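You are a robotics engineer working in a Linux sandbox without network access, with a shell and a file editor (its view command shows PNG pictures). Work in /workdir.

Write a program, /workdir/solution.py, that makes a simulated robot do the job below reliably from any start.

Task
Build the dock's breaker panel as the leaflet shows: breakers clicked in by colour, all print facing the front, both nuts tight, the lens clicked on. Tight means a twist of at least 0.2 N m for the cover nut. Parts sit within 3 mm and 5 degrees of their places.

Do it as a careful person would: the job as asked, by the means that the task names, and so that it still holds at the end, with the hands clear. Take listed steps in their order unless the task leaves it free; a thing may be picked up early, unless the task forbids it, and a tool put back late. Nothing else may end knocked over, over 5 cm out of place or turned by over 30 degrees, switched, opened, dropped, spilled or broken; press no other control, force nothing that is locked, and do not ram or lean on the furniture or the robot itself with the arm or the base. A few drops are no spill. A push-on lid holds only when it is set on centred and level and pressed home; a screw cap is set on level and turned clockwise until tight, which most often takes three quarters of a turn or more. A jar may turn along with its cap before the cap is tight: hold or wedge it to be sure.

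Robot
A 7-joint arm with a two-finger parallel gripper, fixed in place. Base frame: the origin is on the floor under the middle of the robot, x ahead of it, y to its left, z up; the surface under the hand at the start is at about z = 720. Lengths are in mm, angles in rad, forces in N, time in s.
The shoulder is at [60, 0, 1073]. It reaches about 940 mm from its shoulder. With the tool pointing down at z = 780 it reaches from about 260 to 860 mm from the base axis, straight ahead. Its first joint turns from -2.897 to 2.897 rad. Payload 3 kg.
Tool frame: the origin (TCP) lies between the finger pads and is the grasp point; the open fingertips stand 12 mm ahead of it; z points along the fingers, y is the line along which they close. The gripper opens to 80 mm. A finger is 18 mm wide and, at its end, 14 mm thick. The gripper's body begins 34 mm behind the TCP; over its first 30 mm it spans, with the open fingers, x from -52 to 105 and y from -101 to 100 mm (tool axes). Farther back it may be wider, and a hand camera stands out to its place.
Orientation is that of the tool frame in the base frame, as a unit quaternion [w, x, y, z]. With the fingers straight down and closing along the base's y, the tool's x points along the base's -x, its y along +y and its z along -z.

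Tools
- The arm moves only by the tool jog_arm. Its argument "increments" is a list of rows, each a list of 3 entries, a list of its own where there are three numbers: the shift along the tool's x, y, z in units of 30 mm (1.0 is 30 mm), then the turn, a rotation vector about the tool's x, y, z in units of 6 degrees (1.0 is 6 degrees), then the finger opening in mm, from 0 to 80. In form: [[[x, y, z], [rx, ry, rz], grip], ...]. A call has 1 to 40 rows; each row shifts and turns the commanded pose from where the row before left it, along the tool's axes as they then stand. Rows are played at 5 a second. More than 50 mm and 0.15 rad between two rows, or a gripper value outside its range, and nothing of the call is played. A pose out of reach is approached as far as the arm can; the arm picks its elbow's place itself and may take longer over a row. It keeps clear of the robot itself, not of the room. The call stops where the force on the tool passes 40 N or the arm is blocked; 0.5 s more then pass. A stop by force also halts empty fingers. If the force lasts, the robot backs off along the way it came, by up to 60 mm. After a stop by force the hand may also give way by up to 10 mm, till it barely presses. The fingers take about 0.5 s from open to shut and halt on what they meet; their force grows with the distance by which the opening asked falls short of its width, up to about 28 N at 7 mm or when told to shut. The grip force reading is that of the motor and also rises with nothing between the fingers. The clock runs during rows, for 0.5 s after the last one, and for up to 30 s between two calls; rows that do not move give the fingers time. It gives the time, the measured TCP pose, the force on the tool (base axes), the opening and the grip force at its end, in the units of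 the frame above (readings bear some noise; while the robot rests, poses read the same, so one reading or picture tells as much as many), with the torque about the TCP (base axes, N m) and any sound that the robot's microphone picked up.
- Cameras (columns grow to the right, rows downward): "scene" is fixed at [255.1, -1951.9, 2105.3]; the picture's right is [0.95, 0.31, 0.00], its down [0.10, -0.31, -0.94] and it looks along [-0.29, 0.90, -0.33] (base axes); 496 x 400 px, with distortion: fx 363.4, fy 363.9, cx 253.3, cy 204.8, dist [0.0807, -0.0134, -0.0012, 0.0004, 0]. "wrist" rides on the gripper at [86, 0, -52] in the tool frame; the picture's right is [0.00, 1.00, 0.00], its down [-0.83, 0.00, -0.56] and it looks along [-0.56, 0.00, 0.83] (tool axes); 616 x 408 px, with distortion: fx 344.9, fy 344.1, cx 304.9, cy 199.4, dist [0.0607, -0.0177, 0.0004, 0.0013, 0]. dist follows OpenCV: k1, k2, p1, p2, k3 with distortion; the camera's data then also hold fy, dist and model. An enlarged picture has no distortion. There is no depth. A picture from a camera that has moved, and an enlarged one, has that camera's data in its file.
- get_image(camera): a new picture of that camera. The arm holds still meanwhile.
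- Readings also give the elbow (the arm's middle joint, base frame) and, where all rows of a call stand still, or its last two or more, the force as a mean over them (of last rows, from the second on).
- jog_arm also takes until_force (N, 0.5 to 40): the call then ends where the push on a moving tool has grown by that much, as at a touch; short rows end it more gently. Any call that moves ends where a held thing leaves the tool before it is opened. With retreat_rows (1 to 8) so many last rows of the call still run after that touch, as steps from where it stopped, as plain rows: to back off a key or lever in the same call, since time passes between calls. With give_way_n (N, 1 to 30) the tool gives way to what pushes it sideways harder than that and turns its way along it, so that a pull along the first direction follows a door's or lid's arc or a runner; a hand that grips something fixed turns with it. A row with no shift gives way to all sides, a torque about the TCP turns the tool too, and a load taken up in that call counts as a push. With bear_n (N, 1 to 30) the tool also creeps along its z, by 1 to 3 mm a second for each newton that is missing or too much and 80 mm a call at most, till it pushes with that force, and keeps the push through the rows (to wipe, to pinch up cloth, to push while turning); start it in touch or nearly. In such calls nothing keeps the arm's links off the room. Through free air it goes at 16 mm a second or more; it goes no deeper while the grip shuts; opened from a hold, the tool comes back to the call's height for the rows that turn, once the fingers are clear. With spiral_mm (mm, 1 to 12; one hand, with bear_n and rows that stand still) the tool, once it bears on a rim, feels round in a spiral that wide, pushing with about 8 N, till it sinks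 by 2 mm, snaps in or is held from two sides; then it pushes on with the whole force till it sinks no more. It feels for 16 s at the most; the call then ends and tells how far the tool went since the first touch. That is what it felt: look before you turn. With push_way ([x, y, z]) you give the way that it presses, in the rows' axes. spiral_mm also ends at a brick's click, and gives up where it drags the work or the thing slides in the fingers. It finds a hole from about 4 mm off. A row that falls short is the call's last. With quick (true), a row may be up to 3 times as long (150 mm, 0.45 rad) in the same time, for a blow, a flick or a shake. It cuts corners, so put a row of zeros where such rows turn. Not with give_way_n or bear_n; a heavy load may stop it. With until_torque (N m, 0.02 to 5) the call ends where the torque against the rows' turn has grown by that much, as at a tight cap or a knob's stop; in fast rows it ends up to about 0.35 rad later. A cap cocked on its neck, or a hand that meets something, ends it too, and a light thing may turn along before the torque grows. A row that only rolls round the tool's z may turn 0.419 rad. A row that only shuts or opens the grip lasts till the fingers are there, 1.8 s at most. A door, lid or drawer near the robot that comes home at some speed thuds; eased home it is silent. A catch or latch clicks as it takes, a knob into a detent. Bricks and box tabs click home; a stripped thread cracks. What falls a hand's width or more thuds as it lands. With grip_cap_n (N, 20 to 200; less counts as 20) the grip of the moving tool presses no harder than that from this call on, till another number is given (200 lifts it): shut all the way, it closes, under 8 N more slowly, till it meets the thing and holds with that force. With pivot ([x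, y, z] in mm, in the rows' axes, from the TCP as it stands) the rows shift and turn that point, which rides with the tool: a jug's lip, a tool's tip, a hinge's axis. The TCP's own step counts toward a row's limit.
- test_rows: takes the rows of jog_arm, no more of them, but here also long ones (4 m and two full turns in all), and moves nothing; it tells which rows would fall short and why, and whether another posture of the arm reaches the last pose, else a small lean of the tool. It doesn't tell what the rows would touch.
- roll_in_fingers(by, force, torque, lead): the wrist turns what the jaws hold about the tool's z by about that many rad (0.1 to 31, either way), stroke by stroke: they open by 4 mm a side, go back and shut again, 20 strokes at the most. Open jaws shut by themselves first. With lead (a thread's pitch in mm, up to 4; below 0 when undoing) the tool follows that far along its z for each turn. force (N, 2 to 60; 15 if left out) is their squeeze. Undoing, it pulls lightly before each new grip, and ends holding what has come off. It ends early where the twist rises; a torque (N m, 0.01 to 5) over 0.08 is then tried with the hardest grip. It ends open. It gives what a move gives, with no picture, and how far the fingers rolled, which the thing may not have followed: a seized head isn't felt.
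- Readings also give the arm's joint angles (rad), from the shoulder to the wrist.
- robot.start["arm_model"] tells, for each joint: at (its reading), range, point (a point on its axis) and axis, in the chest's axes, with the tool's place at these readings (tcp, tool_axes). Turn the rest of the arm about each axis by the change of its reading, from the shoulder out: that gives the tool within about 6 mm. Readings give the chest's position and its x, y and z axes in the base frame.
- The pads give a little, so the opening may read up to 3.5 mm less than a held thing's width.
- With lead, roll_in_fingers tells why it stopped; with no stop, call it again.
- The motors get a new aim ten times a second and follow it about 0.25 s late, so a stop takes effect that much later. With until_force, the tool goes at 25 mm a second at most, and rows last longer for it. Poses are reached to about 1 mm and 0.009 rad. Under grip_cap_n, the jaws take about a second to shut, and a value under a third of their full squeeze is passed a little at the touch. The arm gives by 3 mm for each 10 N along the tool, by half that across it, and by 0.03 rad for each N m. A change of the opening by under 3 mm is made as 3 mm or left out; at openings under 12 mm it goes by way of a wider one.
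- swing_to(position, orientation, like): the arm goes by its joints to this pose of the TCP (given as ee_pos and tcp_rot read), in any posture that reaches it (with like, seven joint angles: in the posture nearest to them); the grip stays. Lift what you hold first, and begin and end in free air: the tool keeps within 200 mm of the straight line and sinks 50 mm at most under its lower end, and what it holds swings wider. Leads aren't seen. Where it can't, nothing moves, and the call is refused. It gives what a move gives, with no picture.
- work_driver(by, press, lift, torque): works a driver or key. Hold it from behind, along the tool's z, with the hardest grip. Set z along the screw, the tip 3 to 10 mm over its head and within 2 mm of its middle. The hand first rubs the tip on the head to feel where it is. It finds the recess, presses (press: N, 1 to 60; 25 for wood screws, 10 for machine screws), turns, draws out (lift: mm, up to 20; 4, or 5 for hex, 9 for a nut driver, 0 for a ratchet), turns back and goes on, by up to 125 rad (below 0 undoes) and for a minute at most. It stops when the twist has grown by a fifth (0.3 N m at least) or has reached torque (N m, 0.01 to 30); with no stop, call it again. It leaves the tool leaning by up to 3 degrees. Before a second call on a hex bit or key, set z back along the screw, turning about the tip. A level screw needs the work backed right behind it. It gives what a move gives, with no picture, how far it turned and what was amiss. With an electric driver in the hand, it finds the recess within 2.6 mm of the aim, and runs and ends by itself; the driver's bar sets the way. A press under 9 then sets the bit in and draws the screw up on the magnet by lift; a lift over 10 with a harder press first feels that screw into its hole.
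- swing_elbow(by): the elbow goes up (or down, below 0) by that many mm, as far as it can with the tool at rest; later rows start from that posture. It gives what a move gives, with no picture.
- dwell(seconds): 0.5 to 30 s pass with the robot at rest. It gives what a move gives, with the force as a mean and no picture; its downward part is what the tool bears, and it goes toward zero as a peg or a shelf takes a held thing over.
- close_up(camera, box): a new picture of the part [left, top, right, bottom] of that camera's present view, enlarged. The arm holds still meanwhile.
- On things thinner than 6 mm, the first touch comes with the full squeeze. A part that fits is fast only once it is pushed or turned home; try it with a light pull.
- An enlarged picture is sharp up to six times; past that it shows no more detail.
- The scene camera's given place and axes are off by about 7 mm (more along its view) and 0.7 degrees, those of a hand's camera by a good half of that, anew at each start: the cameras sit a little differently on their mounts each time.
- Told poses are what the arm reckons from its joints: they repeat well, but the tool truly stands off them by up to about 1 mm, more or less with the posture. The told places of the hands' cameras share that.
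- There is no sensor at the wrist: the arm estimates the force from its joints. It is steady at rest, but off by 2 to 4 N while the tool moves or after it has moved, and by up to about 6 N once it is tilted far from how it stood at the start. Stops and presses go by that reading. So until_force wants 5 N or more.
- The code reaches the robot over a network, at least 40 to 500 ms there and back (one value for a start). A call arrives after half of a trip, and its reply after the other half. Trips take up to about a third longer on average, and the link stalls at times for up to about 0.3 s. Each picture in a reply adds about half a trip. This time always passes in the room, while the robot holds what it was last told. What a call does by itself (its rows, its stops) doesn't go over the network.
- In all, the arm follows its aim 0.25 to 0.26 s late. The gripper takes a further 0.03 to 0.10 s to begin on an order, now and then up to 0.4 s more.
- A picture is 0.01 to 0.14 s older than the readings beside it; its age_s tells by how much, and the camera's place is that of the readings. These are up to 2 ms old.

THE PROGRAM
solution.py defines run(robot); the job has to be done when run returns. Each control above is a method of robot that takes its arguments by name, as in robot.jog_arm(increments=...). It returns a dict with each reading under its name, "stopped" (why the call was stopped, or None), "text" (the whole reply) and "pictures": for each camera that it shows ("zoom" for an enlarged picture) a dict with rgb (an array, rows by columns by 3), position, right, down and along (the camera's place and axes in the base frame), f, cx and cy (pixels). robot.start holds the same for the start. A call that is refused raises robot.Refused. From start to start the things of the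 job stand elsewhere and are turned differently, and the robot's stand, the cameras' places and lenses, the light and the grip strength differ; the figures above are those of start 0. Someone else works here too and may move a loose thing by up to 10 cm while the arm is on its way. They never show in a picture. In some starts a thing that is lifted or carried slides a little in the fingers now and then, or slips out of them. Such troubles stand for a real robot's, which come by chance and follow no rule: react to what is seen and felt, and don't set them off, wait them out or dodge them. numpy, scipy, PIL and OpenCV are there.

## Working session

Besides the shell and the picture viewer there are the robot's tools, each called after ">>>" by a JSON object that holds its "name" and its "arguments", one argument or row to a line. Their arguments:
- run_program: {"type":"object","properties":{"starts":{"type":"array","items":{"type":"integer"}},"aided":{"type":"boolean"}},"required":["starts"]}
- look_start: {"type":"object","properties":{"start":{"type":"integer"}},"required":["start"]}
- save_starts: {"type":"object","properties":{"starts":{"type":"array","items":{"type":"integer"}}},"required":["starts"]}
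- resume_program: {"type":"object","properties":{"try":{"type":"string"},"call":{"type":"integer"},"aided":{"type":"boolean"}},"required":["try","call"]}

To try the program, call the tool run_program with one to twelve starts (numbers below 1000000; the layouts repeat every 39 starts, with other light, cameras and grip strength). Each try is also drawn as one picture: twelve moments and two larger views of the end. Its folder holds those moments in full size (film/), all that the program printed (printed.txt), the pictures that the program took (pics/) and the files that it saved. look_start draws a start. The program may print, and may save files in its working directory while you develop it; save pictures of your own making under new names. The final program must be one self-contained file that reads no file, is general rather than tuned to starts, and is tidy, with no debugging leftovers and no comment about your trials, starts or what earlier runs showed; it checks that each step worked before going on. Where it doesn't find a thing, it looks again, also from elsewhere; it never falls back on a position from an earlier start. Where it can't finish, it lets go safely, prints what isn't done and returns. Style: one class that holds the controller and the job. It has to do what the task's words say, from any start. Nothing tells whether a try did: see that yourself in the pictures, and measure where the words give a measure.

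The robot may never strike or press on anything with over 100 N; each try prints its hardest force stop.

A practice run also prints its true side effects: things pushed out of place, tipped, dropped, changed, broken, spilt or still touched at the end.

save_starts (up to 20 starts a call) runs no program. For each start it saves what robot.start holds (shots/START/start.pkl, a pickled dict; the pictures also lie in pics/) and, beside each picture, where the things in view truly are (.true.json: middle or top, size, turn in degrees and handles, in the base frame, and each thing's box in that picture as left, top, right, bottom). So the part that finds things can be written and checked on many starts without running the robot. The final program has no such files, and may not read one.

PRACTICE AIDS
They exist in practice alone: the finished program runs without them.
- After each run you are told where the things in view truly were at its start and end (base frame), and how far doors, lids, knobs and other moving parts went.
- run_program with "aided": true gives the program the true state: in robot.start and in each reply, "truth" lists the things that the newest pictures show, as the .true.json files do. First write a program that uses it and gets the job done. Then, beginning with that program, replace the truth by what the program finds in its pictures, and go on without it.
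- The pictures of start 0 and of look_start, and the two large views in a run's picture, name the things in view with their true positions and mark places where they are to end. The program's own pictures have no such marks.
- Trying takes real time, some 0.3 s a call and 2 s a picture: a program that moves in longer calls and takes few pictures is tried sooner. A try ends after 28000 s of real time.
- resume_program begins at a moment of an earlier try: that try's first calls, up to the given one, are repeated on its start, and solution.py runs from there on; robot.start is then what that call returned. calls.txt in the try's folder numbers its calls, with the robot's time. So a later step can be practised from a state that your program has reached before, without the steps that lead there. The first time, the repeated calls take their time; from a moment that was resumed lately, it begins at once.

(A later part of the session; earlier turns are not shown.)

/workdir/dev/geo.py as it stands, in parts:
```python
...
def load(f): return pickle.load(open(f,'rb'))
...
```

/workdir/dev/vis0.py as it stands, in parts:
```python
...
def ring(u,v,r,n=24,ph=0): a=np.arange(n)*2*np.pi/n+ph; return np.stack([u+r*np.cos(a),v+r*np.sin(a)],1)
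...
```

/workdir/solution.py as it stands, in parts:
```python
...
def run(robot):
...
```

View /tmp/a.png

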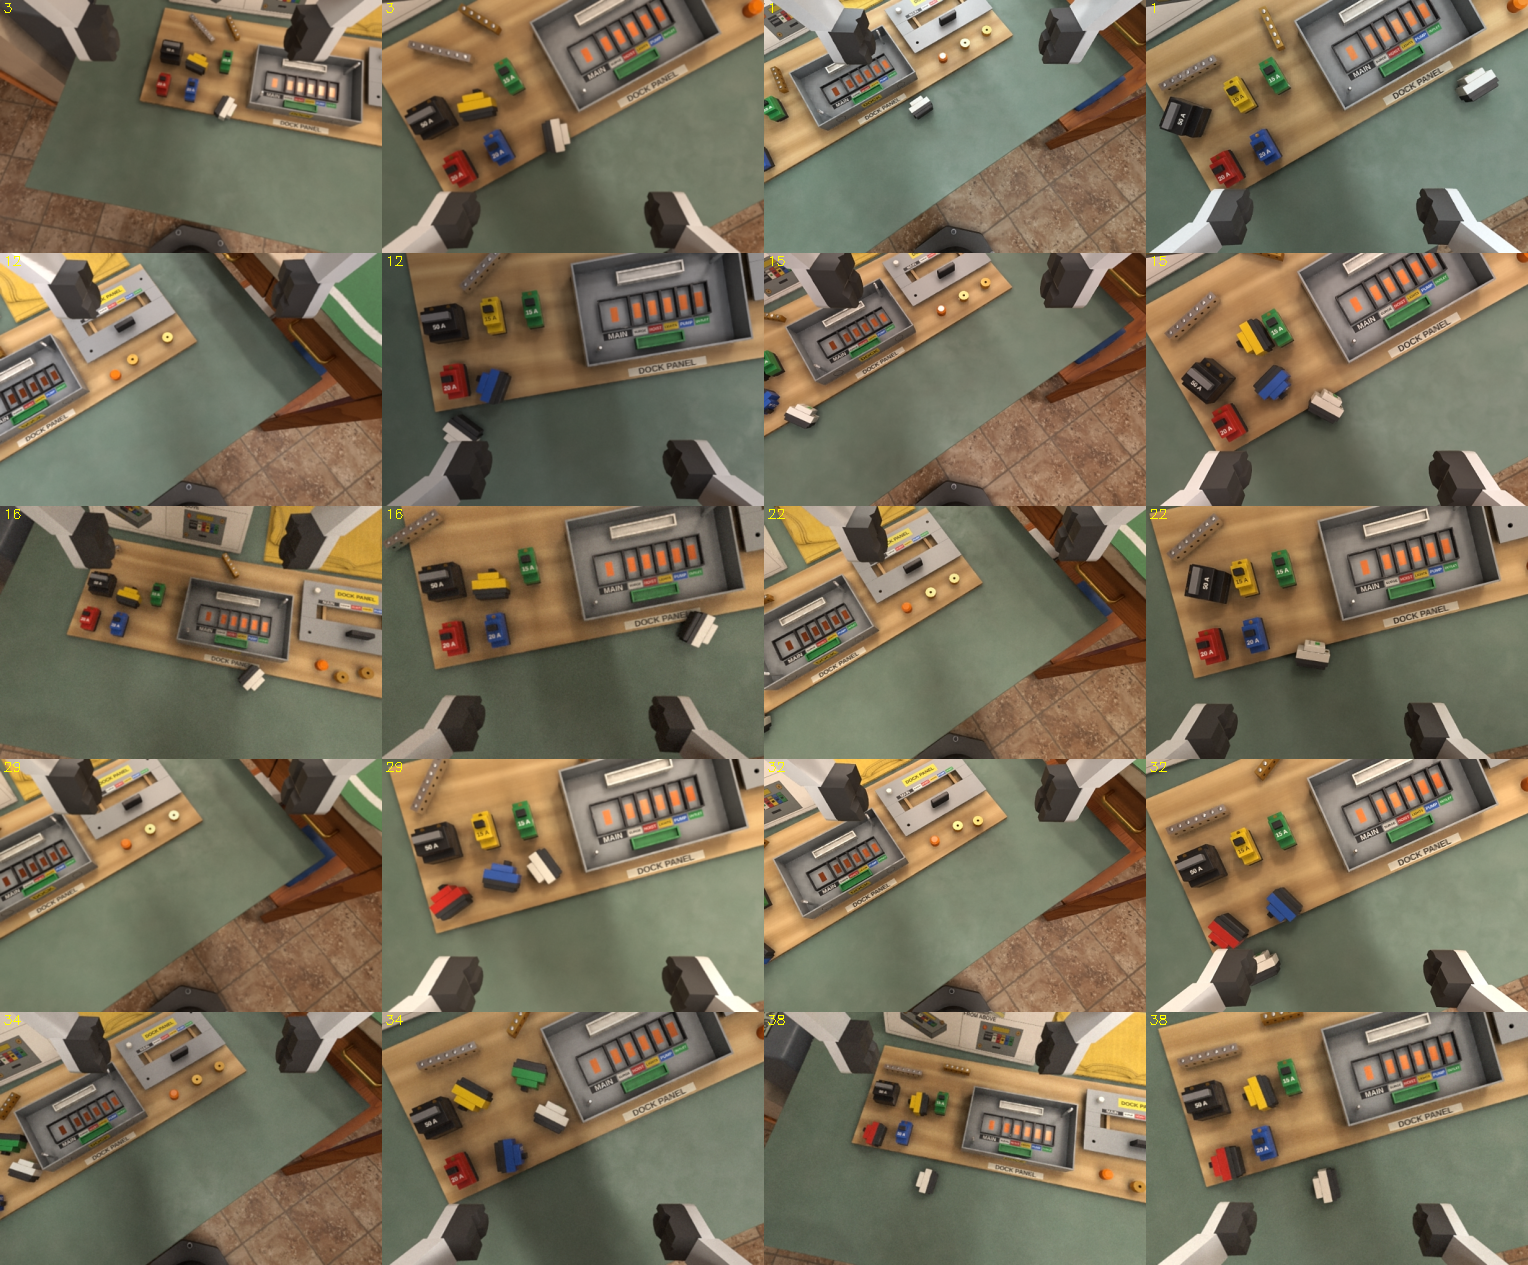

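```bash
cd /workdir/dev; cat > src/a_geometry.py <<'E'
"""Builds the dock's breaker panel.

Every part is a known shape. The hand camera is calibrated on the case, the
shapes are fitted to its pictures, and each part is carried to its place by
the grasp that a height map of the table and the arm's reach allow.
Lengths are in mm and angles in degrees; a pose is a 4 x 4 matrix.
"""
from collections import namedtuple

import cv2
import numpy as np
from scipy.spatial.transform import Rotation


# ------------------------------------------------------------------ poses

def turn(axis, degrees):
    """A pose that only turns, about the axis 'x', 'y' or 'z'."""
    return pose(axes=Rotation.from_euler(axis, degrees, degrees=True).as_matrix())


def shift(x=0.0, y=0.0, z=0.0):
    """A pose that only shifts."""
    return pose((x, y, z))


def pose(position=(0, 0, 0), axes=np.eye(3)):
    result = np.eye(4)
    result[:3, :3], result[:3, 3] = axes, position
    return result


def nudge(step):
    """The pose of a small step: a shift and a rotation vector in rad."""
    return pose(step[:3], Rotation.from_rotvec(step[3:]).as_matrix())


def inverse(frame):
    return np.linalg.inv(frame)


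def carry(frames, points):
    """Points given in a frame, or in each of a stack of frames, in its parent."""
    return points @ np.swapaxes(frames[..., :3, :3], -1, -2) + frames[..., None, :3, 3]


def unit(vectors):
    return vectors / (np.linalg.norm(vectors, axis=-1, keepdims=True) + 1e-12)


def wrap(degrees, middle=0.0):
    return (degrees - middle + 180) % 360 - 180 + middle


def angle_between(first, second):
    return np.degrees(np.arccos(np.clip(unit(first) @ unit(second), -1, 1)))


def gap_between(first, second):
    """The distance and the angle between two poses."""
    cosine = (np.trace(first[:3, :3].T @ second[:3, :3]) - 1) / 2
    return (np.linalg.norm(first[:3, 3] - second[:3, 3]),
            np.degrees(np.arccos(np.clip(cosine, -1, 1))))


UP = np.array([0.0, 0.0, 1.0])
FINGERS_DOWN = turn('y', 180)
CAMERA = shift(86, 0, -52) @ turn('y', -34.2) @ turn('z', 90)


# ----------------------------------------------------------------- shapes

Solid = namedtuple('Solid', 'low high paint planes')
Shape = namedtuple('Shape', 'solids edges tangents flanks spots normals paints corners')


def solid(outline, bottom, top, paint, top_outline=None):
    """A convex body between two level outlines."""
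    top_outline = outline if top_outline is None else top_outline
    low = np.c_[outline, np.full(len(outline), bottom)]
    high = np.c_[top_outline, np.full(len(outline), top)]
    sides = unit(np.cross(np.roll(low, -1, 0) - low, high - low))
    planes = np.r_[np.c_[sides, (sides * low).sum(1)], [[0, 0, 1, top], [0, 0, -1, -bottom]]]
    return Solid(low, high, paint, planes)


def block(width, depth, bottom, top, paint, at=(0, 0)):
    square = np.array([[-1, -1], [1, -1], [1, 1], [-1, 1]]) / 2
    return solid(square * (width, depth) + at, bottom, top, paint)


def drum(radius, bottom, top, paint, at=(0, 0), top_radius=None, sides=12):
    angles = np.arange(sides) * 2 * np.pi / sides
    circle = np.c_[np.cos(angles), np.sin(angles)]
    return solid(circle * radius + at, bottom, top, paint, circle * (top_radius or radius) + at)


def walls(width, depth, thickness, bottom, top, paint, at=(0, 0)):
    """Four walls round a hollow of the given size."""
    return [part for side in (-0.5, 0.5) for part in (
        block(thickness, depth, bottom, top, paint, (at[0] + side * (width + thickness), at[1])),
        block(width + 2 * thickness, thickness, bottom, top, paint,
              (at[0], at[1] + side * (depth + thickness))))]


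def paint_inside(solids, points):
    """The paint of the solid that holds each point; '' in the air."""
    found = np.full(len(points), '', dtype='U8')
    for body in solids:
        found[(points @ body.planes[:, :3].T < body.planes[:, 3]).all(1)] = body.paint
    return found


def edge_points(body, solids, spacing):
    """Points on those edges of a solid that show, with tangents and flanks.

    The flanks are the normals of the two faces at an edge of a round side,
    which shows only as an outline; they are zero at a sharp edge.
    """
    count, normals = len(body.low), body.planes[:, :3]
    for k in range(count):
        after, before = (k + 1) % count, (k - 1) % count
        lines = [(body.high[k], body.high[after], normals[-2], False)]
        if body.high[k, 2] - body.low[k, 2] > 1.5:
            lines += [(body.low[k], body.low[after], normals[-1], False),
                      (body.low[k], body.high[k], normals[before], count > 4)]
        for start, end, other, rounded in lines:
            steps = max(1, round(np.linalg.norm(end - start) / spacing))
            points = start + np.outer((np.arange(steps) + 0.5) / steps, end - start)
            first, second = (paint_inside(solids, points + 0.02 * side * (normals[k] - other))
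                             for side in (1, -1))
            outer = paint_inside(solids, points + 0.02 * (normals[k] + other))
            flush = (outer == '') & ((first == body.paint) ^ (second == body.paint))
            buried = (outer != '') & (first != '') & (second != '')
            for point in points[~buried & (rounded | ~flush)]:
                yield point, unit(end - start), np.array([normals[k], other]) * rounded


def surface_points(body, solids, spacing):
    """Points on the open faces of a solid, with their normals and paint."""
    count = len(body.low)
    faces = [(body.low[k], body.low[(k + 1) % count], body.high[k], body.high[(k + 1) % count])
             for k in range(count)]
    faces += [ring[[0, count // 4, 3 * count // 4, count // 2]] for ring in (body.high, body.low)]
    for (a, b, c, d), normal in zip(faces, body.planes[:, :3]):
        steps = [round(np.linalg.norm(end - a) / spacing + 0.2) for end in (b, c)]
        s, t = (grid.reshape(-1, 1) for grid in np.meshgrid(
            *[(np.arange(n) + 0.5) / max(n, 1) for n in steps]))
        points = (a + s * (b - a)) * (1 - t) + (c + s * (d - c)) * t
        for point in points[paint_inside(solids, points + 0.02 * normal) == '']:
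            yield point, normal, body.paint


def shape(solids, spacing=2.0):
    edges = [item for body in solids for item in edge_points(body, solids, spacing)]
    spots = [item for body in solids for item in surface_points(body, solids, 1.6 * spacing)]
    corners = np.concatenate([np.r_[body.low, body.high] for body in solids])
    return Shape(solids, *map(np.array, zip(*edges)), *map(np.array, zip(*spots)), corners)


def hidden(solids, points, eye):
    """Which points the solids hide from the eye."""
    rays, result = unit(eye - points), np.zeros(len(points), bool)
    for body in solids:
        if body.high[0, 2] - body.low[0, 2] > 0.5:
            slope = rays @ body.planes[:, :3].T + 1e-9
            reach = (body.planes[:, 3] - 0.02 - points @ body.planes[:, :3].T) / slope
            enters = np.where(slope < 0, reach, 0).max(1)
            result |= enters < np.where(slope > 0, reach, np.inf).min(1)
    return result

E
cat > src/b_parts.py <<'E'

# ------------------------------------------------------ the panel's parts
# The case's frame lies on the board under its middle: x to the right, y to
# the back. A part's frame lies under the middle of its foot, likewise.

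TABLE_Z, BOARD_Z = 720.0, 729.0
PITCH, FLOOR, RIM = 25.4, 4.0, 36.0
SLOTS = {'dark': -2.5 * PITCH, 'white': -PITCH, 'red': 0.0,
         'yellow': PITCH, 'blue': 2 * PITCH, 'green': 3 * PITCH}
STUDS = [(-103, -56), (103, 56)]
LAMP = (-95, 52)


def labels(y, depth, level):
    return [block(23.4 + PITCH * (paint == 'dark'), depth, level, level + 0.1, paint, (x, y))
            for paint, x in SLOTS.items()]


def case_solids():
    solids = [block(250, 160, 0, FLOOR, 'grey'), *walls(244, 154, 3, FLOOR, RIM, 'grey'),
              *labels(-35, 12, FLOOR)]
    for paint, x in SLOTS.items():
        solids += walls(21.6 + PITCH * (paint == 'dark'), 49.2, 1.9, FLOOR, 11.6, 'dark', (x, 0))
        solids.append(block(12, 24, FLOOR, FLOOR + 0.1, 'copper', (x, 0)))
    for length, y, paint in ((101.2, 55, 'white'), (71.2, -55, 'green')):
        solids += walls(length, 13.2, 3, FLOOR, 16, paint, (0, y))
        solids.append(block(length, 13.2, FLOOR, 8, paint, (0, y)))
    return solids + [drum(3, FLOOR, 52, 'grey', at) for at in STUDS]


def cover_solids():
    return [*(block(250, 61.6, 0, 3, 'grey', (0, y)) for y in (-49.2, 49.2)),
            *(block(35.2, 36.8, 0, 3, 'grey', (x, 0)) for x in (-107.4, 107.4)),
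            *(drum(3.6, 3, 3.1, 'dark', at) for at in STUDS), *labels(27, 10, 3),
            block(100, 24, 3, 3.1, 'yellow', (0, 56)), block(49, 11.6, 3, 26, 'dark', (0, -46)),
            drum(7.6, 3, 12, 'white', LAMP)]


def breaker_solids(paint):
    extra = PITCH * (paint == 'dark')
    if paint == 'white':
        top = block(9, 8, 41, 42.2, 'green', (0, 5))
    else:
        top = block(13.6 + extra, 9.5, 41, 48.8, 'grey' if extra else 'dark', (0, 4))
    return [block(20.4 + extra, 48, 0, 7.7, 'dark'), block(23.7 + extra, 53.6, 7.7, 15.6, 'dark'),
            block(23.7 + extra, 53.6, 15.6, 30.1, paint), block(23.3 + extra, 33.3, 30.1, 41, paint),
            top, *(drum(3.1, 30.1, 30.2, 'brass', (x, 22)) for x in {-extra / 2, extra / 2})]


def bar_solids(length, screws, paint):
    places = (np.arange(screws) - (screws - 1) / 2) * 13.55
    return [block(length, 12, 0, 16, paint), *(drum(3.3, 16, 17.4, 'steel', (x, 0)) for x in places)]


def nut_solids():
    return [drum(6, 0, 5, 'brass'), drum(13, 5, 16, 'brass'), drum(3.3, 16, 16.1, 'dark')]


def lens_solids():
    return [drum(12, 0, 13, 'orange', sides=20), drum(12, 13, 17, 'orange', top_radius=8, sides=20)]

E
cat > src/c_vision.py <<'E'

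# ----------------------------------------------------------------- vision

View = namedtuple('View', 'told focal centre rgb image clear')


def make_view(picture, opening):
    """A picture with its camera as told, and a mask of what the fingers leave clear."""
    axes = np.array([picture[name] for name in ('right', 'down', 'along')]).T
    rgb = np.asarray(picture['rgb'], np.float32)[..., :3]
    view = View(pose(picture['position'], Rotation.from_matrix(axes).as_matrix()),
                picture['f'], np.array([picture['cx'], picture['cy']]), rgb,
                cv2.GaussianBlur(16 * np.sqrt(rgb + 4), (0, 0), 0.8), np.ones(rgb.shape[:2], np.uint8))
    view.clear[:2] = view.clear[-2:] = view.clear[:, :2] = view.clear[:, -2:] = 0
    return view


def pixels(view, points):
    """Where points, given in the camera's frame, show in the picture."""
    return points[..., :2] / np.maximum(points[..., 2:], 1) * view.focal + view.centre


def lookup(image, places):
    rows = np.clip(places[..., 1] + 0.5, 0, image.shape[0] - 1).astype(np.intp)
    columns = np.clip(places[..., 0] + 0.5, 0, image.shape[1] - 1).astype(np.intp)
    return image[rows, columns]


def nearest_edges(view, places, normals, reach):
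    """The offset along each normal to a clear edge nearby, and how clear it is (0 to 1)."""
    offsets = np.arange(-int(reach) - 3, int(reach) + 4)
    line = places[:, None] + offsets[:, None] * normals[:, None]
    across = (normals[:, ::-1] * (1, -1))[:, None]
    profile = sum(cv2.remap(view.image, (line + side * across).astype(np.float32), None,
                            cv2.INTER_LINEAR, borderMode=cv2.BORDER_REPLICATE)
                  for side in (-1.5, 0, 1.5)) / 3
    slope = np.linalg.norm(profile[:, 2:] - profile[:, :-2], axis=2) / 2
    before, here, after, offsets = slope[:, :-2], slope[:, 1:-1], slope[:, 2:], offsets[2:-2]
    clarity = np.where((here >= before) & (here > after) & (here > 1.5), here / (here + 5), 0)
    best = np.arange(len(places)), (clarity * np.exp(-(offsets / reach) ** 2)).argmax(1)
    bend = np.minimum((before - 2 * here + after)[best], -1e-3)
    return offsets[best[1]] + np.clip((before - after)[best] / (2 * bend), -1, 1), clarity[best]

E
cat > t_col.py <<'E'
import pickle,glob,time
exec(open('src/a_geometry.py').read()+open('src/b_parts.py').read()+open('src/c_vision.py').read())
t=time.time()
SH={'dock panel case':shape(case_solids(),4),'panel cover':shape(cover_solids(),4),'neutral bar':shape(bar_solids(100,7,'steel')),'ground bar':shape(bar_solids(70,5,'brass')),'cover nut':shape(nut_solids()),'lamp lens':shape(lens_solids()),'double breaker':shape(breaker_solids('dark')),'surge module':shape(breaker_solids('white'))}
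for c in ('red','yellow','blue','green'): SH[c+' breaker']=shape(breaker_solids(c))
print(time.time()-t,{k:(len(s.edges),len(s.spots)) for k,s in SH.items()})
def undist(P):
    if 'dist' in P:
        K=np.array([[P['f'],0,P['cx']],[0,P['fy'],P['cy']],[0,0,1]]); K2=K.copy(); K2[1,1]=P['f']
        P=dict(P,rgb=cv2.undistort(P['rgb'],K,P['dist'],None,K2)); del P['dist']
    return P
S={}
for f in sorted(glob.glob('../runs/00[78]_*/data.pkl')):
    d=pickle.load(open(f,'rb')); V=[make_view(undist(P),80) for P in d['views'][1:]]
    for t in d['truth']:
        if t['name'] not in SH or t['tilt']: continue
        sh=SH[t['name']]; T=shift(*t['centre'][:2],t['foot_top_z'][0])@turn('z',t['yaw'])
        for k,v in enumerate(V):
            C=inverse(v.told)@T; eye=inverse(C)[:3,3]
            ok=((unit(eye-sh.spots)*sh.normals).sum(1)>.5)&~hidden(sh.solids,sh.spots,eye)
            p=pixels(v,carry(C,sh.spots)); ok&=(p>0).all(1)&(p<[616,300]).all(1)
            for pa in set(sh.paints):
                m=ok&(sh.paints==pa)
                if m.sum()>25: S.setdefault((pa,t['name'].split()[-1]),[]).append(np.median(lookup(v.rgb,p[m]),0))
    for nm,pts in (('wood',[(-150,20),(150,0),(-300,-20),(-230,-20),(160,-60)]),('table',[(-100,-190),(0,-190),(200,-180),(-250,-200)])):
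        for v in V:
            p=pixels(v,carry(inverse(v.told)@d['F'],np.c_[pts,np.zeros(len(pts))])); p=p[(p>0).all(1)&(p<[616,300]).all(1)]
            S.setdefault((nm,''),[]).extend(lookup(v.rgb,p))
for k in sorted(S):
    a=np.log(np.array(S[k])+10); F=np.c_[a[:,0]-a[:,1],a[:,2]-a[:,1],a.max(1)]
    print(k,len(a),' | '.join(' '.join(f'{x:5.2f}' for x in np.percentile(F[:,i],[3,50,97])) for i in range(3)))
E
python t_col.py
```

```text
0.6672759056091309 {'dock panel case': (2634, 3896), 'panel cover': (950, 2055), 'neutral bar': (340, 684), 'ground bar': (256, 500), 'cover nut': (228, 189), 'lamp lens': (240, 172), 'double breaker': (780, 1555), 'surge module': (672, 969), 'red breaker': (720, 993), 'yellow breaker': (720, 993), 'blue breaker': (720, 993), 'green breaker': (720, 993)}
(np.str_('blue'), 'breaker') 15 -0.33 -0.14  0.03 |  0.00  0.30  0.48 |  2.30  4.64  4.98
(np.str_('brass'), 'bar') 51  0.16  0.30  0.46 | -1.02 -0.65 -0.34 |  4.65  5.00  5.53
(np.str_('brass'), 'nut') 43  0.22  0.30  0.45 | -1.04 -0.74 -0.49 |  4.79  5.38  5.50
(np.str_('copper'), 'case') 80  0.18  0.53  0.72 | -0.67 -0.47 -0.14 |  4.44  5.14  5.55
(np.str_('dark'), 'breaker') 45 -0.20  0.13  0.28 | -0.48 -0.12  0.27 |  2.69  3.94  4.96
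(np.str_('dark'), 'case') 20  0.04  0.11  0.32 | -0.18 -0.07  0.00 |  3.32  3.79  4.88
(np.str_('dark'), 'cover') 25  0.01  0.09  0.13 | -0.10 -0.08 -0.01 |  4.23  4.51  5.06
(np.str_('green'), 'breaker') 42 -0.69 -0.52  0.11 | -0.70 -0.57 -0.24 |  4.01  4.72  4.95
(np.str_('green'), 'case') 80 -0.71 -0.47 -0.28 | -0.67 -0.46 -0.35 |  4.33  4.77  5.05
(np.str_('grey'), 'breaker') 20  0.03  0.09  0.13 | -0.09 -0.07 -0.01 |  3.95  4.81  5.00
(np.str_('grey'), 'case') 82 -0.00  0.07  0.11 | -0.14 -0.09 -0.02 |  4.46  4.73  4.98
(np.str_('grey'), 'cover') 55 -0.02  0.06  0.29 | -0.36 -0.07  0.00 |  3.70  5.13  5.28
(np.str_('orange'), 'lens') 36  0.02  0.63  0.75 | -1.90 -1.22 -0.04 |  2.44  5.41  5.56
(np.str_('red'), 'breaker') 14  0.86  1.14  1.21 | -0.33 -0.22 -0.16 |  4.71  4.89  5.02
(np.str_('steel'), 'bar') 53  0.07  0.17  0.35 | -0.68 -0.17 -0.04 |  4.63  4.98  5.57
('table', '') 63 -0.14 -0.06  0.00 | -0.20 -0.16  0.00 |  2.30  4.86  5.07
(np.str_('white'), 'case') 80  0.02  0.09  0.13 | -0.16 -0.11 -0.04 |  4.82  5.21  5.43
('wood', '') 205  0.00  0.23  0.30 | -0.44 -0.35 -0.01 |  3.69  5.00  5.47
(np.str_('yellow'), 'breaker') 20  0.19  0.26  0.32 | -1.62 -1.36 -0.85 |  4.91  5.14  5.39
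(np.str_('yellow'), 'cover') 12  0.05  0.15  0.19 | -1.06 -1.01 -0.78 |  5.22  5.42  5.56
```

```bash
cd /workdir/dev; cat >> src/b_parts.py <<'E'

def finger_solids(opening):
    """The two fingers in the tool's frame, each a pad and a slanted shank."""
    solids = []
    for side in (-1, 1):
        pad = block(18, 14.5, -6, 12, 'dark', (0, side * (opening / 2 + 7.25)))
        root = block(21, 15, -34, -22, 'white', (0, side * (opening / 2 + 19)))
        solids += [pad, root, solid(root.low[:, :2], -22, -6, 'white', pad.low[:, :2])]
    return solids


# A kind of part: its shape; the paint and the place of its most telling patch;
# the ways it can rest; the turn about its z that leaves it as it was; and its seats.
Kind = namedtuple('Kind', 'shape paint patch rests period seats')
UPRIGHT, ON_SIDE, ON_END, UPSIDE_DOWN = np.eye(4), turn('y', 90), turn('x', 90), turn('x', 180)


def make_kinds():
    kinds = {'case': Kind(shape(case_solids(), 4), 'green', (0, -55, 12), [UPRIGHT], 360, [])}
    for paint, x in SLOTS.items():
        name = {'dark': 'double breaker', 'white': 'surge module'}.get(paint, paint + ' breaker')
        kinds[name] = Kind(shape(breaker_solids(paint)), paint, (0, 0, 28),
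                           [UPRIGHT, ON_SIDE, ON_END, UPSIDE_DOWN], 360, [shift(x, 0, FLOOR)])
    for name, length, screws, paint, y in (('neutral bar', 100, 7, 'steel', 55),
                                           ('ground bar', 70, 5, 'brass', -55)):
        kinds[name] = Kind(shape(bar_solids(length, screws, paint)), paint, (0, 0, 10),
                           [UPRIGHT, ON_END], 180, [shift(0, y, 8)])
    kinds['cover'] = Kind(shape(cover_solids(), 4), 'yellow', (0, 56, 3), [UPRIGHT], 360,
                          [shift(z=RIM)])
    kinds['nut'] = Kind(shape(nut_solids()), 'brass', (0, 0, 12), [UPRIGHT, UPSIDE_DOWN, ON_END],
                        30, [shift(*at, RIM + 3) for at in STUDS])
    kinds['lens'] = Kind(shape(lens_solids()), 'orange', (0, 0, 10), [UPRIGHT, UPSIDE_DOWN, ON_END],
                         18, [shift(*LAMP, RIM + 3)])
    return kinds

E
cat > src/c_vision.py <<'E'

# ----------------------------------------------------------------- vision

# Paints as log(red / green), log(blue / green) and log(brightness): middle and spread.
PAINTS = {
    'red': ((1.05, -0.15, 4.8), (0.30, 0.22, 0.7)),
    'yellow': ((0.15, -1.25, 5.1), (0.14, 0.40, 0.7)),
    'blue': ((-0.55, 0.65, 4.8), (0.28, 0.25, 0.7)),
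    'green': ((-0.62, -0.45, 4.7), (0.22, 0.18, 0.7)),
    'orange': ((0.60, -1.10, 5.3), (0.18, 0.45, 0.6)),
    'copper': ((0.46, -0.38, 5.1), (0.20, 0.18, 0.6)),
    'brass': ((0.22, -0.72, 5.1), (0.15, 0.24, 0.6)),
    'steel': ((0.07, -0.05, 5.0), (0.08, 0.11, 0.5)),
    'white': ((0.03, -0.04, 5.3), (0.07, 0.08, 0.3)),
    'grey': ((0.00, 0.00, 4.9), (0.06, 0.08, 0.45)),
    'dark': ((0.02, 0.00, 3.6), (0.13, 0.14, 0.5)),
    'wood': ((0.18, -0.29, 5.0), (0.07, 0.09, 0.5)),
    'table': ((-0.14, -0.07, 4.7), (0.06, 0.07, 0.5)),
}
PAINT_INDEX = {paint: k for k, paint in enumerate(PAINTS)}

View = namedtuple('View', 'told focal centre colours image clear paints grain')
Sighting = namedtuple('Sighting', 'view points planes weights')


def make_view(picture, opening, distance, cast):
    """Prepares a picture of things at about that distance, taken with that colour cast.

    clear marks what the fingers leave in sight, paints tells how much each
    pixel looks like each paint, and grain gives the way that edges run.
    """
    axes = np.array([picture[name] for name in ('right', 'down', 'along')]).T
    rgb = np.asarray(picture['rgb'], np.float32)[..., :3]
    image = cv2.GaussianBlur(16 * np.sqrt(rgb + 4), (0, 0), 0.8)
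    logs = np.log(cv2.GaussianBlur(rgb, (0, 0), 0.8) + 10)
    colours = np.dstack([logs[..., 0] - logs[..., 1], logs[..., 2] - logs[..., 1], logs.max(2)])
    likeness = np.dstack([
        np.exp(-0.5 * np.square((colours - np.float32(np.add(middle, cast))) / np.float32(spread)).sum(2))
        for middle, spread in PAINTS.values()])
    paints = likeness / (likeness + likeness[..., -2:].sum(2, keepdims=True) + 0.06)
    dy, dx = np.gradient(image, axis=(0, 1))
    grain = np.dstack([(dy * dy - dx * dx).sum(2), -2 * (dx * dy).sum(2)])
    grain /= (dx * dx + dy * dy).sum(2, keepdims=True) + 25
    blur = max(1.0, 1.2 * picture['f'] / distance)
    view = View(pose(picture['position'], Rotation.from_matrix(axes).as_matrix()), float(picture['f']),
                np.float32([picture['cx'], picture['cy']]), colours, image,
                np.pad(np.ones(np.subtract(rgb.shape[:2], 4), np.uint8), 2), paints,
                cv2.GaussianBlur(grain, (0, 0), blur) * max(1.0, 0.7 * blur))
    for body in finger_solids(opening):
        mask_out(view, carry(inverse(CAMERA), np.r_[body.low, body.high]), 3.0)
    return view


def mask_out(view, corners, margin):
    """Marks a convex body, given in the camera's frame, as hiding what lies behind it."""
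    around = margin * np.array([[1, 0, 0], [-1, 0, 0], [0, 1, 0], [0, -1, 0]])
    outline = pixels(view, (corners[:, None] + around).reshape(-1, 3))
    cv2.fillConvexPoly(view.clear, cv2.convexHull(np.int32(np.clip(outline, -9000, 9000))), 0)


def pixels(view, points):
    """Where points, given in the camera's frame, show in the picture."""
    return points[..., :2] * (view.focal / np.maximum(points[..., 2:], 1)) + view.centre


def lookup(image, places, *layer):
    rows = np.clip(places[..., 1] + 0.5, 0, image.shape[0] - 1).astype(np.intp)
    columns = np.clip(places[..., 0] + 0.5, 0, image.shape[1] - 1).astype(np.intp)
    return image[(rows, columns, *layer)]


def nearest_edges(view, places, normals, reach):
    """The offset along each normal to a clear edge nearby, and how clear it is (0 to 1)."""
    offsets = np.arange(-int(reach) - 3, int(reach) + 4)
    line = places[:, None] + offsets[:, None] * normals[:, None]
    across = (normals[:, ::-1] * (1, -1))[:, None]
    profile = sum(cv2.remap(view.image, np.float32(line + side * across), None, cv2.INTER_LINEAR,
                            borderMode=cv2.BORDER_REPLICATE) for side in (-1.5, 0, 1.5)) / 3
    slope = np.linalg.norm(profile[:, 2:] - profile[:, :-2], axis=2) / 2
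    before, here, after, offsets = slope[:, :-2], slope[:, 1:-1], slope[:, 2:], offsets[2:-2]
    clarity = np.where((here >= before) & (here > after) & (here > 1.5), here / (here + 4), 0)
    best = np.arange(len(places)), (clarity * np.exp(-(offsets / reach) ** 2)).argmax(1)
    bend = np.minimum((before - 2 * here + after)[best], -1e-3)
    return offsets[best[1]] + np.clip((before - after)[best] / (2 * bend), -1, 1), clarity[best]


def in_sight(view, mount, form, frame, points, others):
    """Which points of a shape neither it, nor the fingers, nor other things hide."""
    camera = view.told @ mount
    seen = lookup(view.clear, pixels(view, carry(inverse(camera) @ frame, points))) > 0
    for other, place in [(form, frame), *others]:
        local = inverse(place)
        seen[seen] = ~hidden(other.solids, carry(local @ frame, points[seen]), (local @ camera)[:3, 3])
    return seen


def edges_in_sight(view, mount, form, frame, others):
    eye = (inverse(frame) @ view.told @ mount)[:3, 3]
    facing = np.einsum('nfk,nk->nf', form.flanks, eye - form.edges)
    return (facing.prod(1) <= 0) & in_sight(view, mount, form, frame, form.edges, others)


def sight(view, mount, form, frame, shown, reach):
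    """Matches a shape's edges to the picture's: each point should lie in a plane through the eye."""
    local = inverse(view.told @ mount) @ frame
    points = form.edges[shown]
    if not len(points):
        return Sighting(view, points, points, np.zeros(0))
    seen = carry(local, points)
    places = pixels(view, seen)
    along = unit(pixels(view, carry(local, points + 0.1 * form.tangents[shown])) - places)
    normals = along[:, ::-1] * (1, -1)
    reach = max(1.5, reach * view.focal / np.median(seen[:, 2]))
    offsets, clarity = nearest_edges(view, places, normals, reach)
    rays = (places + offsets[:, None] * normals - view.centre) / view.focal
    return Sighting(view, points, unit(np.c_[normals, -(normals * rays).sum(1)]), clarity)


def misses(sighting, mount, frame):
    return (carry(inverse(sighting.view.told @ mount) @ frame, sighting.points) * sighting.planes).sum(1)


def adjust(sightings, mount, frame, axes, play, moved, scale):
    """One robust least-squares step of a thing's pose and of the camera's mount.

    The thing shifts along and turns about the given axes; play holds how far
    each of the twelve values may be off (mm and degrees), moved their steps so far.
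    """
    stiffness = (np.maximum(play, 1e-4) * np.tile(np.repeat([1, np.pi / 180], 3), 2)) ** -2.0
    matrix, pull = np.diag(stiffness), stiffness * moved
    for sighting in sightings:
        camera, planes = sighting.view.told @ mount, sighting.planes
        miss = misses(sighting, mount, frame)
        turned = planes @ (inverse(axes) @ camera)[:3, :3].T
        slopes = np.c_[turned, np.cross(carry(inverse(axes) @ frame, sighting.points), turned), -planes,
                       -np.cross(carry(inverse(camera) @ frame, sighting.points), planes)]
        weights = sighting.weights / (1 + (miss / scale) ** 2) * 1000 / max(len(miss), 100)
        matrix += slopes.T @ (slopes * weights[:, None])
        pull += slopes.T @ (miss * weights)
    step = -np.linalg.solve(matrix, pull)
    return mount @ nudge(step[6:]), axes @ nudge(step[:6]) @ inverse(axes) @ frame, moved + step


def fit(views, mount, form, frame, play, reaches, others=(), axes=None):
    """Draws a shape onto the edges in the pictures, looking for them ever nearer."""
    if axes is None:
        axes = pose(carry(frame, form.corners).mean(0))
    play, moved = np.r_[play, np.zeros(12 - len(play))], np.zeros(12)
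    for k, reach in enumerate(reaches):
        if k in (0, len(reaches) - 2):
            shown = [edges_in_sight(view, mount, form, frame, others) for view in views]
        sightings = [sight(view, mount, form, frame, mask, reach) for view, mask in zip(views, shown)]
        for _ in range(2):
            mount, frame, moved = adjust(sightings, mount, frame, axes, play, moved, reach / 4)
    return frame, mount


def agreement(views, mount, form, frame, others=()):
    """How well the pictures bear out a shape's edges and paints at a pose, from 0 to 1."""
    edges, paints, names = [], [], []
    for view in views:
        local = inverse(view.told @ mount) @ frame
        sighting = sight(view, mount, form, frame, edges_in_sight(view, mount, form, frame, others), 1)
        slack = max(0.5, 0.8 * local[2, 3] / view.focal)
        edges += list(np.minimum(1.5 * sighting.weights, 1)
                      * np.exp(-(misses(sighting, mount, frame) / slack) ** 2))
        shown = (unit(inverse(local)[:3, 3] - form.spots) * form.normals).sum(1) > 0.25
        shown[shown] = in_sight(view, mount, form, frame, form.spots[shown], others)
        layers = np.array([PAINT_INDEX[paint] for paint in form.paints[shown]], int)
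        paints += list(lookup(view.paints, pixels(view, carry(local, form.spots[shown])), layers))
        names += list(layers)
    if len(edges) < 25 or len(paints) < 10:
        return 0.0
    weights = np.bincount(names)[names] ** -0.5
    return np.mean(edges) * np.sqrt(np.average(paints, weights=weights))


def evenly(mask, count):
    indices = np.flatnonzero(mask)
    return np.random.default_rng(0).permutation(indices)[:count]


def rough_scores(views, mount, form, rest, frames):
    """A quick score of many poses, from the paints and edges that show from above."""
    eye = rest[2, :3] * 1e4
    top = (form.normals @ rest[2, :3] > 0.3) & ~hidden(form.solids, form.spots, eye)
    spots = np.concatenate([evenly(top & (form.paints == paint), 2 + int(np.sqrt(count)))
                            for paint, count in zip(*np.unique(form.paints[top], return_counts=True))])
    layers = np.array([PAINT_INDEX[paint] for paint in form.paints[spots]])
    edges = evenly((np.abs(form.tangents @ rest[2, :3]) < 0.5) & ~hidden(form.solids, form.edges, eye)
                   & ((form.flanks @ rest[2, :3]).prod(1) <= 0), 60)
    sums = np.zeros((4, len(frames)))
    for view in views:
        local = np.float32(inverse(view.told @ mount) @ frames)
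        near = np.abs(pixels(view, local[:, :3, 3]) - np.array(view.clear.shape[::-1]) / 2)
        near = (near < np.array(view.clear.shape[::-1]) * 0.6).all(1)
        places = pixels(view, carry(local[near], np.float32(form.spots[spots])))
        clear = lookup(view.clear, places)
        sums[:2, near] += (clear * lookup(view.paints, places, layers)).mean(1), clear.mean(1)
        places = pixels(view, carry(local[near], np.float32(form.edges[edges])))
        x, y = np.moveaxis(local[near, :2, :3] @ np.float32(form.tangents[edges].T), 1, 0)
        grain, clear = lookup(view.grain, places), lookup(view.clear, places)
        along = grain[..., 0] * (x * x - y * y) + grain[..., 1] * 2 * x * y
        sums[2:, near] += (clear * along).mean(1), clear.mean(1)
    return sums[0] / (sums[1] + 0.15) * (0.25 + sums[2] / (sums[3] + 0.15))


def guesses(views, mount, kind, ground, rest, keep):
    """Likely poses of a part that rests in the given way on one of the ground points."""
    form, random = kind.shape, np.random.default_rng(0)
    lying = shift(z=-carry(rest, form.corners)[:, 2].min()) @ rest
    patch = carry(lying, np.array([kind.patch]))[0]
    lying = shift(-patch[0], -patch[1]) @ lying
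    sums = np.zeros((2, len(ground)))
    for view in views:
        places = pixels(view, carry(inverse(view.told @ mount), ground + patch[2] * UP))
        likeness = cv2.blur(np.ascontiguousarray(view.paints[..., PAINT_INDEX[kind.paint]]), (5, 5))
        sums += lookup(view.clear, places) * np.array([lookup(likeness, places), np.ones(len(ground))])
    likeness = sums[0] / (sums[1] + 0.1)
    ground = ground[evenly(likeness > max(0.2, 0.5 * likeness.max(initial=0)), 500)]
    if not len(ground):
        return []
    size = np.ptp(form.corners[:, :2], axis=0).max()
    step = min(15.0, 800 / size)
    yaws = np.arange(0, kind.period if rest is UPRIGHT else 360, step)
    states = np.c_[np.repeat(ground, len(yaws), 0), np.tile(yaws, len(ground))]
    for spread in (2.0, 1.2, 0.7, 0):
        frames = np.tile(np.eye(4), (len(states), 1, 1))
        frames[:, :3, :3] = Rotation.from_rotvec(np.outer(states[:, 3], UP), degrees=True).as_matrix()
        frames[:, :3, 3] = states[:, :3]
        frames = frames @ lying
        order = np.argsort(-rough_scores(views, mount, form, rest, frames))
        if spread:
            best = states[order[:120]]
            jitter = random.normal(size=(10, *best.shape)) * (1, 1, 0, step / 4) * spread
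            states = np.r_[best, (best + jitter).reshape(-1, 4)]
    found = []
    for frame in frames[order[:400]]:
        gaps = [gap_between(frame, other) for other in found]
        if len(found) < keep and all(far > 6 or (turned > 25 and kind.period > 90) for far, turned in gaps):
            found.append(frame)
    return found


LEVEL, LEANING = (9, 9, 0.3, 0.2, 0.2, 20), (9, 9, 6, 12, 12, 20)


def settle(views, mount, kind, frame, others):
    """Fits a resting part, level or leaning and either way round. Gives its score and pose."""
    form = kind.shape
    level, _ = fit(views, mount, form, frame, LEVEL, (4, 3, 2, 1.2, 0.8), others)
    leaning, _ = fit(views, mount, form, level, LEANING, (4, 3, 3, 2, 2, 1.2, 0.8), others)
    score, frame = max((agreement(views, mount, form, level, others), level),
                       (0.93 * agreement(views, mount, form, leaning, others), leaning),
                       key=lambda item: item[0])
    if kind.period == 360:
        other, _ = fit(views, mount, form, frame @ turn('z', 180), LEVEL, (1.2, 0.8), others)
        other_score = agreement(views, mount, form, other, others)
        if other_score > agreement(views, mount, form, frame, others):
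            return other_score, other
    return score, frame


def locate(views, mount, kind, ground, others=(), rests=None):
    """The best score and pose of a part that rests on one of the ground points."""
    rough = [fit(views, mount, kind.shape, frame, LEVEL, (4, 2.5, 1.5))[0]
             for rest in rests or kind.rests for frame in guesses(views, mount, kind, ground, rest, 3)]
    rough.sort(key=lambda frame: -agreement(views, mount, kind.shape, frame, others))
    return max((settle(views, mount, kind, frame, others) for frame in rough[:3]),
               key=lambda item: item[0], default=(0.0, None))


def calibrate(views, form, frames):
    """The camera's mount and a thing's pose, from the poses that it seems to have in each view."""
    mount, frame, moved = np.eye(4), frames[0], np.zeros(12)
    sightings = [sight(view, mount, form, own, edges_in_sight(view, mount, form, own, ()), 1)
                 for view, own in zip(views, frames)]
    play = np.array([30, 30, 8, 1, 1, 10, 8, 8, 8, 1, 1, 1])
    for scale in (20, 10, 3, 1, 0.5):
        mount, frame, moved = adjust(sightings, mount, frame, pose(frame[:3, 3]), play, moved, scale)
    level = shift(*frame[:2, 3], BOARD_Z) @ turn('z', yaw_of(frame))
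    return fit(views, mount, form, level, (9, 9, 0.3, 0.05, 0.05, 5, 8, 8, 8, 1, 1, 1),
               (2, 1.5, 1, 0.8, 0.6))


def yaw_of(frame):
    return np.degrees(np.arctan2(frame[1, 0], frame[0, 0]))


def grid(frame, left, right, front, back, spacing):
    """Points over a rectangle in a frame's level plane."""
    x, y = np.meshgrid(np.arange(left, right, spacing), np.arange(front, back, spacing))
    return carry(frame, np.c_[x.ravel(), y.ravel(), np.zeros(x.size)])

E
cat > t_loc.py <<'E'
import pickle,glob,time,sys
exec(open('src/a_geometry.py').read()+open('src/b_parts.py').read()+open('src/c_vision.py').read())
np.set_printoptions(precision=2,suppress=True)
K=make_kinds()
def undist(P):
    if 'dist' in P:
        K=np.array([[P['f'],0,P['cx']],[0,P['fy'],P['cy']],[0,0,1]]); K2=K.copy(); K2[1,1]=P['f']
        P=dict(P,rgb=cv2.undistort(P['rgb'],K,P['dist'],None,K2)); del P['dist']
    return P
NM={'panel cover':'cover','cover nut':'nut','lamp lens':'lens'}
for f in sorted(glob.glob('../runs/00[78]_*/data.pkl'))[int(sys.argv[1]):int(sys.argv[2])]:
    t0=time.time(); d=pickle.load(open(f,'rb')); cast=(.07,-.09,0); I=np.eye(4)
    V=[make_view(undist(P),80,330,cast) for P in d['views']]
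    s,T=locate(V[:1],I,K['case'],grid(shift(z=729),100,1000,-600,900,5)); print(f,'find',round(s,2),None if T is None else (inverse(d['F'])@T)[:3,3],round(time.time()-t0,1))
    r=[locate([v],I,K['case'],grid(d['F'],-60,60,-90,-20,4)) for v in V[1:5]]
    F,mount=calibrate(V[1:5],K['case'].shape,[x[1] for x in r])
    print('  cal',np.array([x[0] for x in r]),(inverse(d['F'])@F)[:3,3],round(yaw_of(inverse(d['F'])@F),2),mount[:3,3],np.array([agreement([v],mount,K['case'].shape,F) for v in V[1:]]),round(time.time()-t0,1))
    G=grid(F,-440,440,-230,210,3); L=carry(inverse(F),G); G[:,2]=np.where((L[:,0]>-390)&(L[:,0]<410)&(L[:,1]>-112)&(L[:,1]<172),729,720)
    oth=[(K['case'].shape,F)]; free=~((abs(L[:,0])<130)&(abs(L[:,1])<85)); out=[]
    for n in ['cover','red breaker','blue breaker','green breaker','yellow breaker','double breaker','surge module','lens','nut','nut','ground bar','neutral bar']:
        s,T=locate(V[5:],mount,K[n],G[free]+(n=='cover')*10*UP,oth,K[n].rests[:2 if 'r' in n[-1] or 'mod' in n else 1])
        if T is None: out.append(n+' NONE'); continue
        co=K[n].shape.corners; c=carry(T,(co.min(0)+co.max(0))[None]/2)[0]
        tt=min([t for t in d['truth'] if NM.get(t['name'],t['name'])==n],key=lambda t:np.linalg.norm(c-t['centre']))
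        e=np.linalg.norm(c-tt['centre']); tilt=angle_between(T[:3,2],UP); dy=wrap(yaw_of(T)-tt['yaw'])
        if n in('nut','lens') or tt['tilt']: dy=0
        if 'bar' in n: dy=wrap(2*dy)/2
        out.append(f"{n[:3]} {s:.2f}"+(f" !!e{e:.1f} t{tilt:.0f}/{tt['tilt']} y{dy:.0f}" if e>1.6 or abs(tilt-tt['tilt'])>2 or abs(dy)>2 else ''))
        oth.append((K[n].shape,T)); q=carry(inverse(T),G+10*UP); free&=~((q>co.min(0)-(2,2,15))&(q<co.max(0)+(2,2,15))).all(1)
    print('  ',', '.join(out),round(time.time()-t0,1))
E
export OMP_NUM_THREADS=1 OPENBLAS_NUM_THREADS=1; python t_loc.py 0 2 > /tmp/o1 2>&1 & python t_loc.py 2 4 > /tmp/o2 2>&1; wait; cat /tmp/o1 /tmp/o2
```

```text
../runs/007_start3/data.pkl find 0.45 [ 4.87  2.24 -0.06] 1.8
  cal [0.52 0.6  0.62 0.56] [ 0.2  -0.13 -0.07] -0.13 [ 4.44 -0.03 -1.06] [0.53 0.6  0.62 0.56 0.43 0.51 0.47 0.43 0.46] 4.2
   cov 0.65, red 0.44, blu 0.51, gre 0.45, yel 0.55, dou 0.52, sur 0.52, len 0.43 !!e3.3 t2/0 y0, nut 0.63, nut 0.60, gro 0.32 !!e13.6 t0/0 y-0, neu 0.37 !!e345.3 t90/0 y42 13.6
../runs/008_start1/data.pkl find 0.55 [ 1.54 -2.23 -0.51] 1.6
  cal [0.56 0.59 0.64 0.59] [ 0.03  0.59 -0.13] 0.22 [-0.34  0.89 -1.34] [0.57 0.57 0.64 0.59 0.33 0.39 0.43 0.52 0.55] 3.7
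   cov 0.55, red 0.53, blu 0.53, gre 0.47, yel 0.49, dou 0.55, sur 0.24 !!e430.5 t0/90 y0, len 0.44, nut 0.66, nut 0.62, gro 0.27 !!e307.6 t90/0 y-85, neu 0.38 !!e382.0 t90/0 y-0 13.6
../runs/008_start12/data.pkl find 0.44 [-9.58 -4.73  0.06] 2.1
  cal [0.55 0.54 0.64 0.58] [-1.17 -0.74  0.11] 0.96 [-4.04  2.42  3.22] [0.55 0.56 0.63 0.58 0.16 0.27 0.16 0.35 0.36] 4.4
   cov 0.45, red 0.36 !!e3.6 t1/0 y1, blu 0.33 !!e3.6 t91/90 y0, gre 0.28, yel 0.29 !!e1.3 t2/0 y1, dou 0.29 !!e3.9 t5/0 y1, sur 0.40 !!e4.3 t85/90 y0, len 0.31 !!e2.1 t0/0 y0, nut 0.46 !!e4.1 t0/0 y0, nut 0.45 !!e2.6 t0/0 y0, gro 0.36 !!e333.8 t91/0 y84, neu 0.36 !!e348.3 t90/0 y-35 14.4
../runs/008_start15/data.pkl find 0.56 [-3.68 -2.81  5.46] 1.6
  cal [0.59 0.62 0.36 0.61] [ 0.3  -0.69  0.04] -0.15 [-1.97 -0.24  6.04] [0.63 0.65 0.67 0.62 0.28 0.35 0.36 0.61 0.55] 3.8
   cov 0.60 !!e1.6 t0/0 y0, red 0.46, blu 0.52, gre 0.47, yel 0.52, dou 0.54, sur 0.37 !!e3.1 t84/83 y0, len 0.44 !!e2.8 t0/0 y0, nut 0.63 !!e2.3 t0/0 y0, nut 0.58 !!e2.2 t0/0 y0, gro 0.53, neu 0.54 !!e395.1 t77/0 y-13 14.0
```

```bash
cd /workdir/dev; cat > com.py <<'E'
import pickle,glob,time,sys
exec(open('src/a_geometry.py').read()+open('src/b_parts.py').read()+open('src/c_vision.py').read())
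np.set_printoptions(precision=2,suppress=True,linewidth=200)
K=make_kinds()
def undist(P):
    if 'dist' in P:
        K=np.array([[P['f'],0,P['cx']],[0,P['fy'],P['cy']],[0,0,1]]); K2=K.copy(); K2[1,1]=P['f']
        P=dict(P,rgb=cv2.undistort(P['rgb'],K,P['dist'],None,K2)); del P['dist']
    return P
def vec(T): return np.r_[T[:3,3],Rotation.from_matrix(T[:3,:3]).as_rotvec(degrees=True)]
def overlay(v,mount,items,scale=1):
    im=np.clip((v.image/16)**2-4,0,255).astype('u1')[...,::-1].copy(); im[v.clear==0]//=2
    im=cv2.resize(im,None,fx=scale,fy=scale,interpolation=cv2.INTER_CUBIC)
    for form,T in items:
        m=edges_in_sight(v,mount,form,T,())
        for x,y in np.int32((pixels(v,carry(inverse(v.told@mount)@T,form.edges[m]))+.5)*scale): im[y,x]=(255,0,255)
    return im
E
cat > t_cal.py <<'E'
exec(open('com.py').read())
for f in sorted(glob.glob('../runs/00[78]_*/data.pkl'))[2:4]:
    d=pickle.load(open(f,'rb')); cast=(.07,-.09,0); I=np.eye(4); S=K['case'].shape
    V=[make_view(undist(P),80,330,cast) for P in d['views']][1:]
    r=[locate([v],I,K['case'],grid(d['F'],-60,60,-90,-20,4)) for v in V]
    for idx in ([0,1,2,3],[0,1,2,3,5,6,7]):
        F,mount=calibrate([V[i] for i in idx],S,[r[i][1] for i in idx])
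        print(f,vec(inverse(d['F'])@F),vec(mount))
        for k in range(2):
            F,mount=fit([V[i] for i in idx],mount,S,F,(9,9,.3,.05,.05,5,8,8,8,1,1,1),(1.5,1,.8,.6)); print('   again',vec(inverse(d['F'])@F),vec(mount))
    for v in V:
        G,_=fit([v],mount,S,F,(9,9,9,5,5,5),(3,2,1,.8,.6)); print('    ',vec(inverse(F)@G),round(agreement([v],mount,S,G),2))
E
python t_cal.py
```

```text
../runs/008_start12/data.pkl [-1.17 -0.74  0.11  0.   -0.    0.96] [-4.04  2.42  3.22 -0.32  0.24 -0.48]
   again [-1.17 -0.74  0.19  0.   -0.    0.86] [-3.94  2.45  3.15 -0.32  0.21 -0.38]
   again [-1.18 -0.74  0.26  0.   -0.    0.86] [-3.95  2.48  3.08 -0.31  0.22 -0.38]
../runs/008_start12/data.pkl [-1.01 -0.73 -0.03  0.01 -0.01  0.04] [-2.55  2.35  3.42 -0.31 -0.1   0.41]
   again [-1.01 -0.72 -0.06  0.01 -0.01  0.04] [-2.54  2.34  3.44 -0.31 -0.1   0.41]
   again [-1.01 -0.72 -0.08  0.02 -0.02  0.04] [-2.54  2.33  3.46 -0.31 -0.1   0.41]
     [ 0.31  0.25 -0.23  0.19  0.15 -0.  ] 0.57
     [ 0.08 -0.06 -0.    0.03  0.1  -0.03] 0.58
     [-0.12 -0.08 -0.11  0.01 -0.07  0.02] 0.65
     [-0.19  0.09 -0.07  0.07 -0.01 -0.03] 0.58
     [-0.25 -0.04  1.04 -0.18 -0.11  0.01] 0.51
     [ 0.3   0.14 -0.73  0.13 -0.31  0.03] 0.57
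     [ 0.76 -0.24 -1.05 -0.1  -0.36  0.03] 0.55
     [-0.16  0.29  0.68  0.19 -0.18 -0.02] 0.57
     [-0.12  0.23  0.64 -0.54  0.37  0.05] 0.66
../runs/008_start15/data.pkl [ 0.3  -0.69  0.04 -0.01  0.01 -0.15] [-1.97 -0.24  6.04 -0.1  -0.06  0.44]
   again [ 0.31 -0.69  0.06 -0.02  0.01 -0.18] [-1.93 -0.21  6.02 -0.09 -0.07  0.47]
   again [ 0.3  -0.69  0.08 -0.03  0.01 -0.17] [-1.95 -0.2   5.99 -0.1  -0.07  0.46]
../runs/008_start15/data.pkl [ 0.42 -0.74 -0.21 -0.01  0.02  0.01] [-1.02 -0.27  6.48 -0.08 -0.28  0.24]
   again [ 0.45 -0.74 -0.37 -0.02  0.04  0.01] [-1.04 -0.35  6.63 -0.09 -0.27  0.24]
   again [ 0.47 -0.74 -0.5  -0.03  0.05  0.01] [-1.05 -0.44  6.75 -0.1  -0.27  0.24]
     [ 0.19 -0.03 -0.38 -0.06 -0.25 -0.05] 0.63
     [-0.01 -0.01 -0.17 -0.07 -0.01 -0.08] 0.67
     [-0.23 -0.12 -0.37 -0.18  0.14  0.03] 0.71
     [ 0.04  0.18 -0.05 -0.29 -0.07 -0.03] 0.65
     [ 0.09  0.26 -0.34 -0.04 -0.08  0.07] 0.55
     [ 0.83  0.5  -0.89  0.25 -0.31  0.03] 0.65
     [ 0.2  -0.28 -0.45 -0.37 -0.02 -0.07] 0.62
     [-0.32 -0.1   0.01  0.07  0.12 -0.01] 0.66
     [-0.93  0.02  0.66 -0.32  0.42  0.04] 0.75
```

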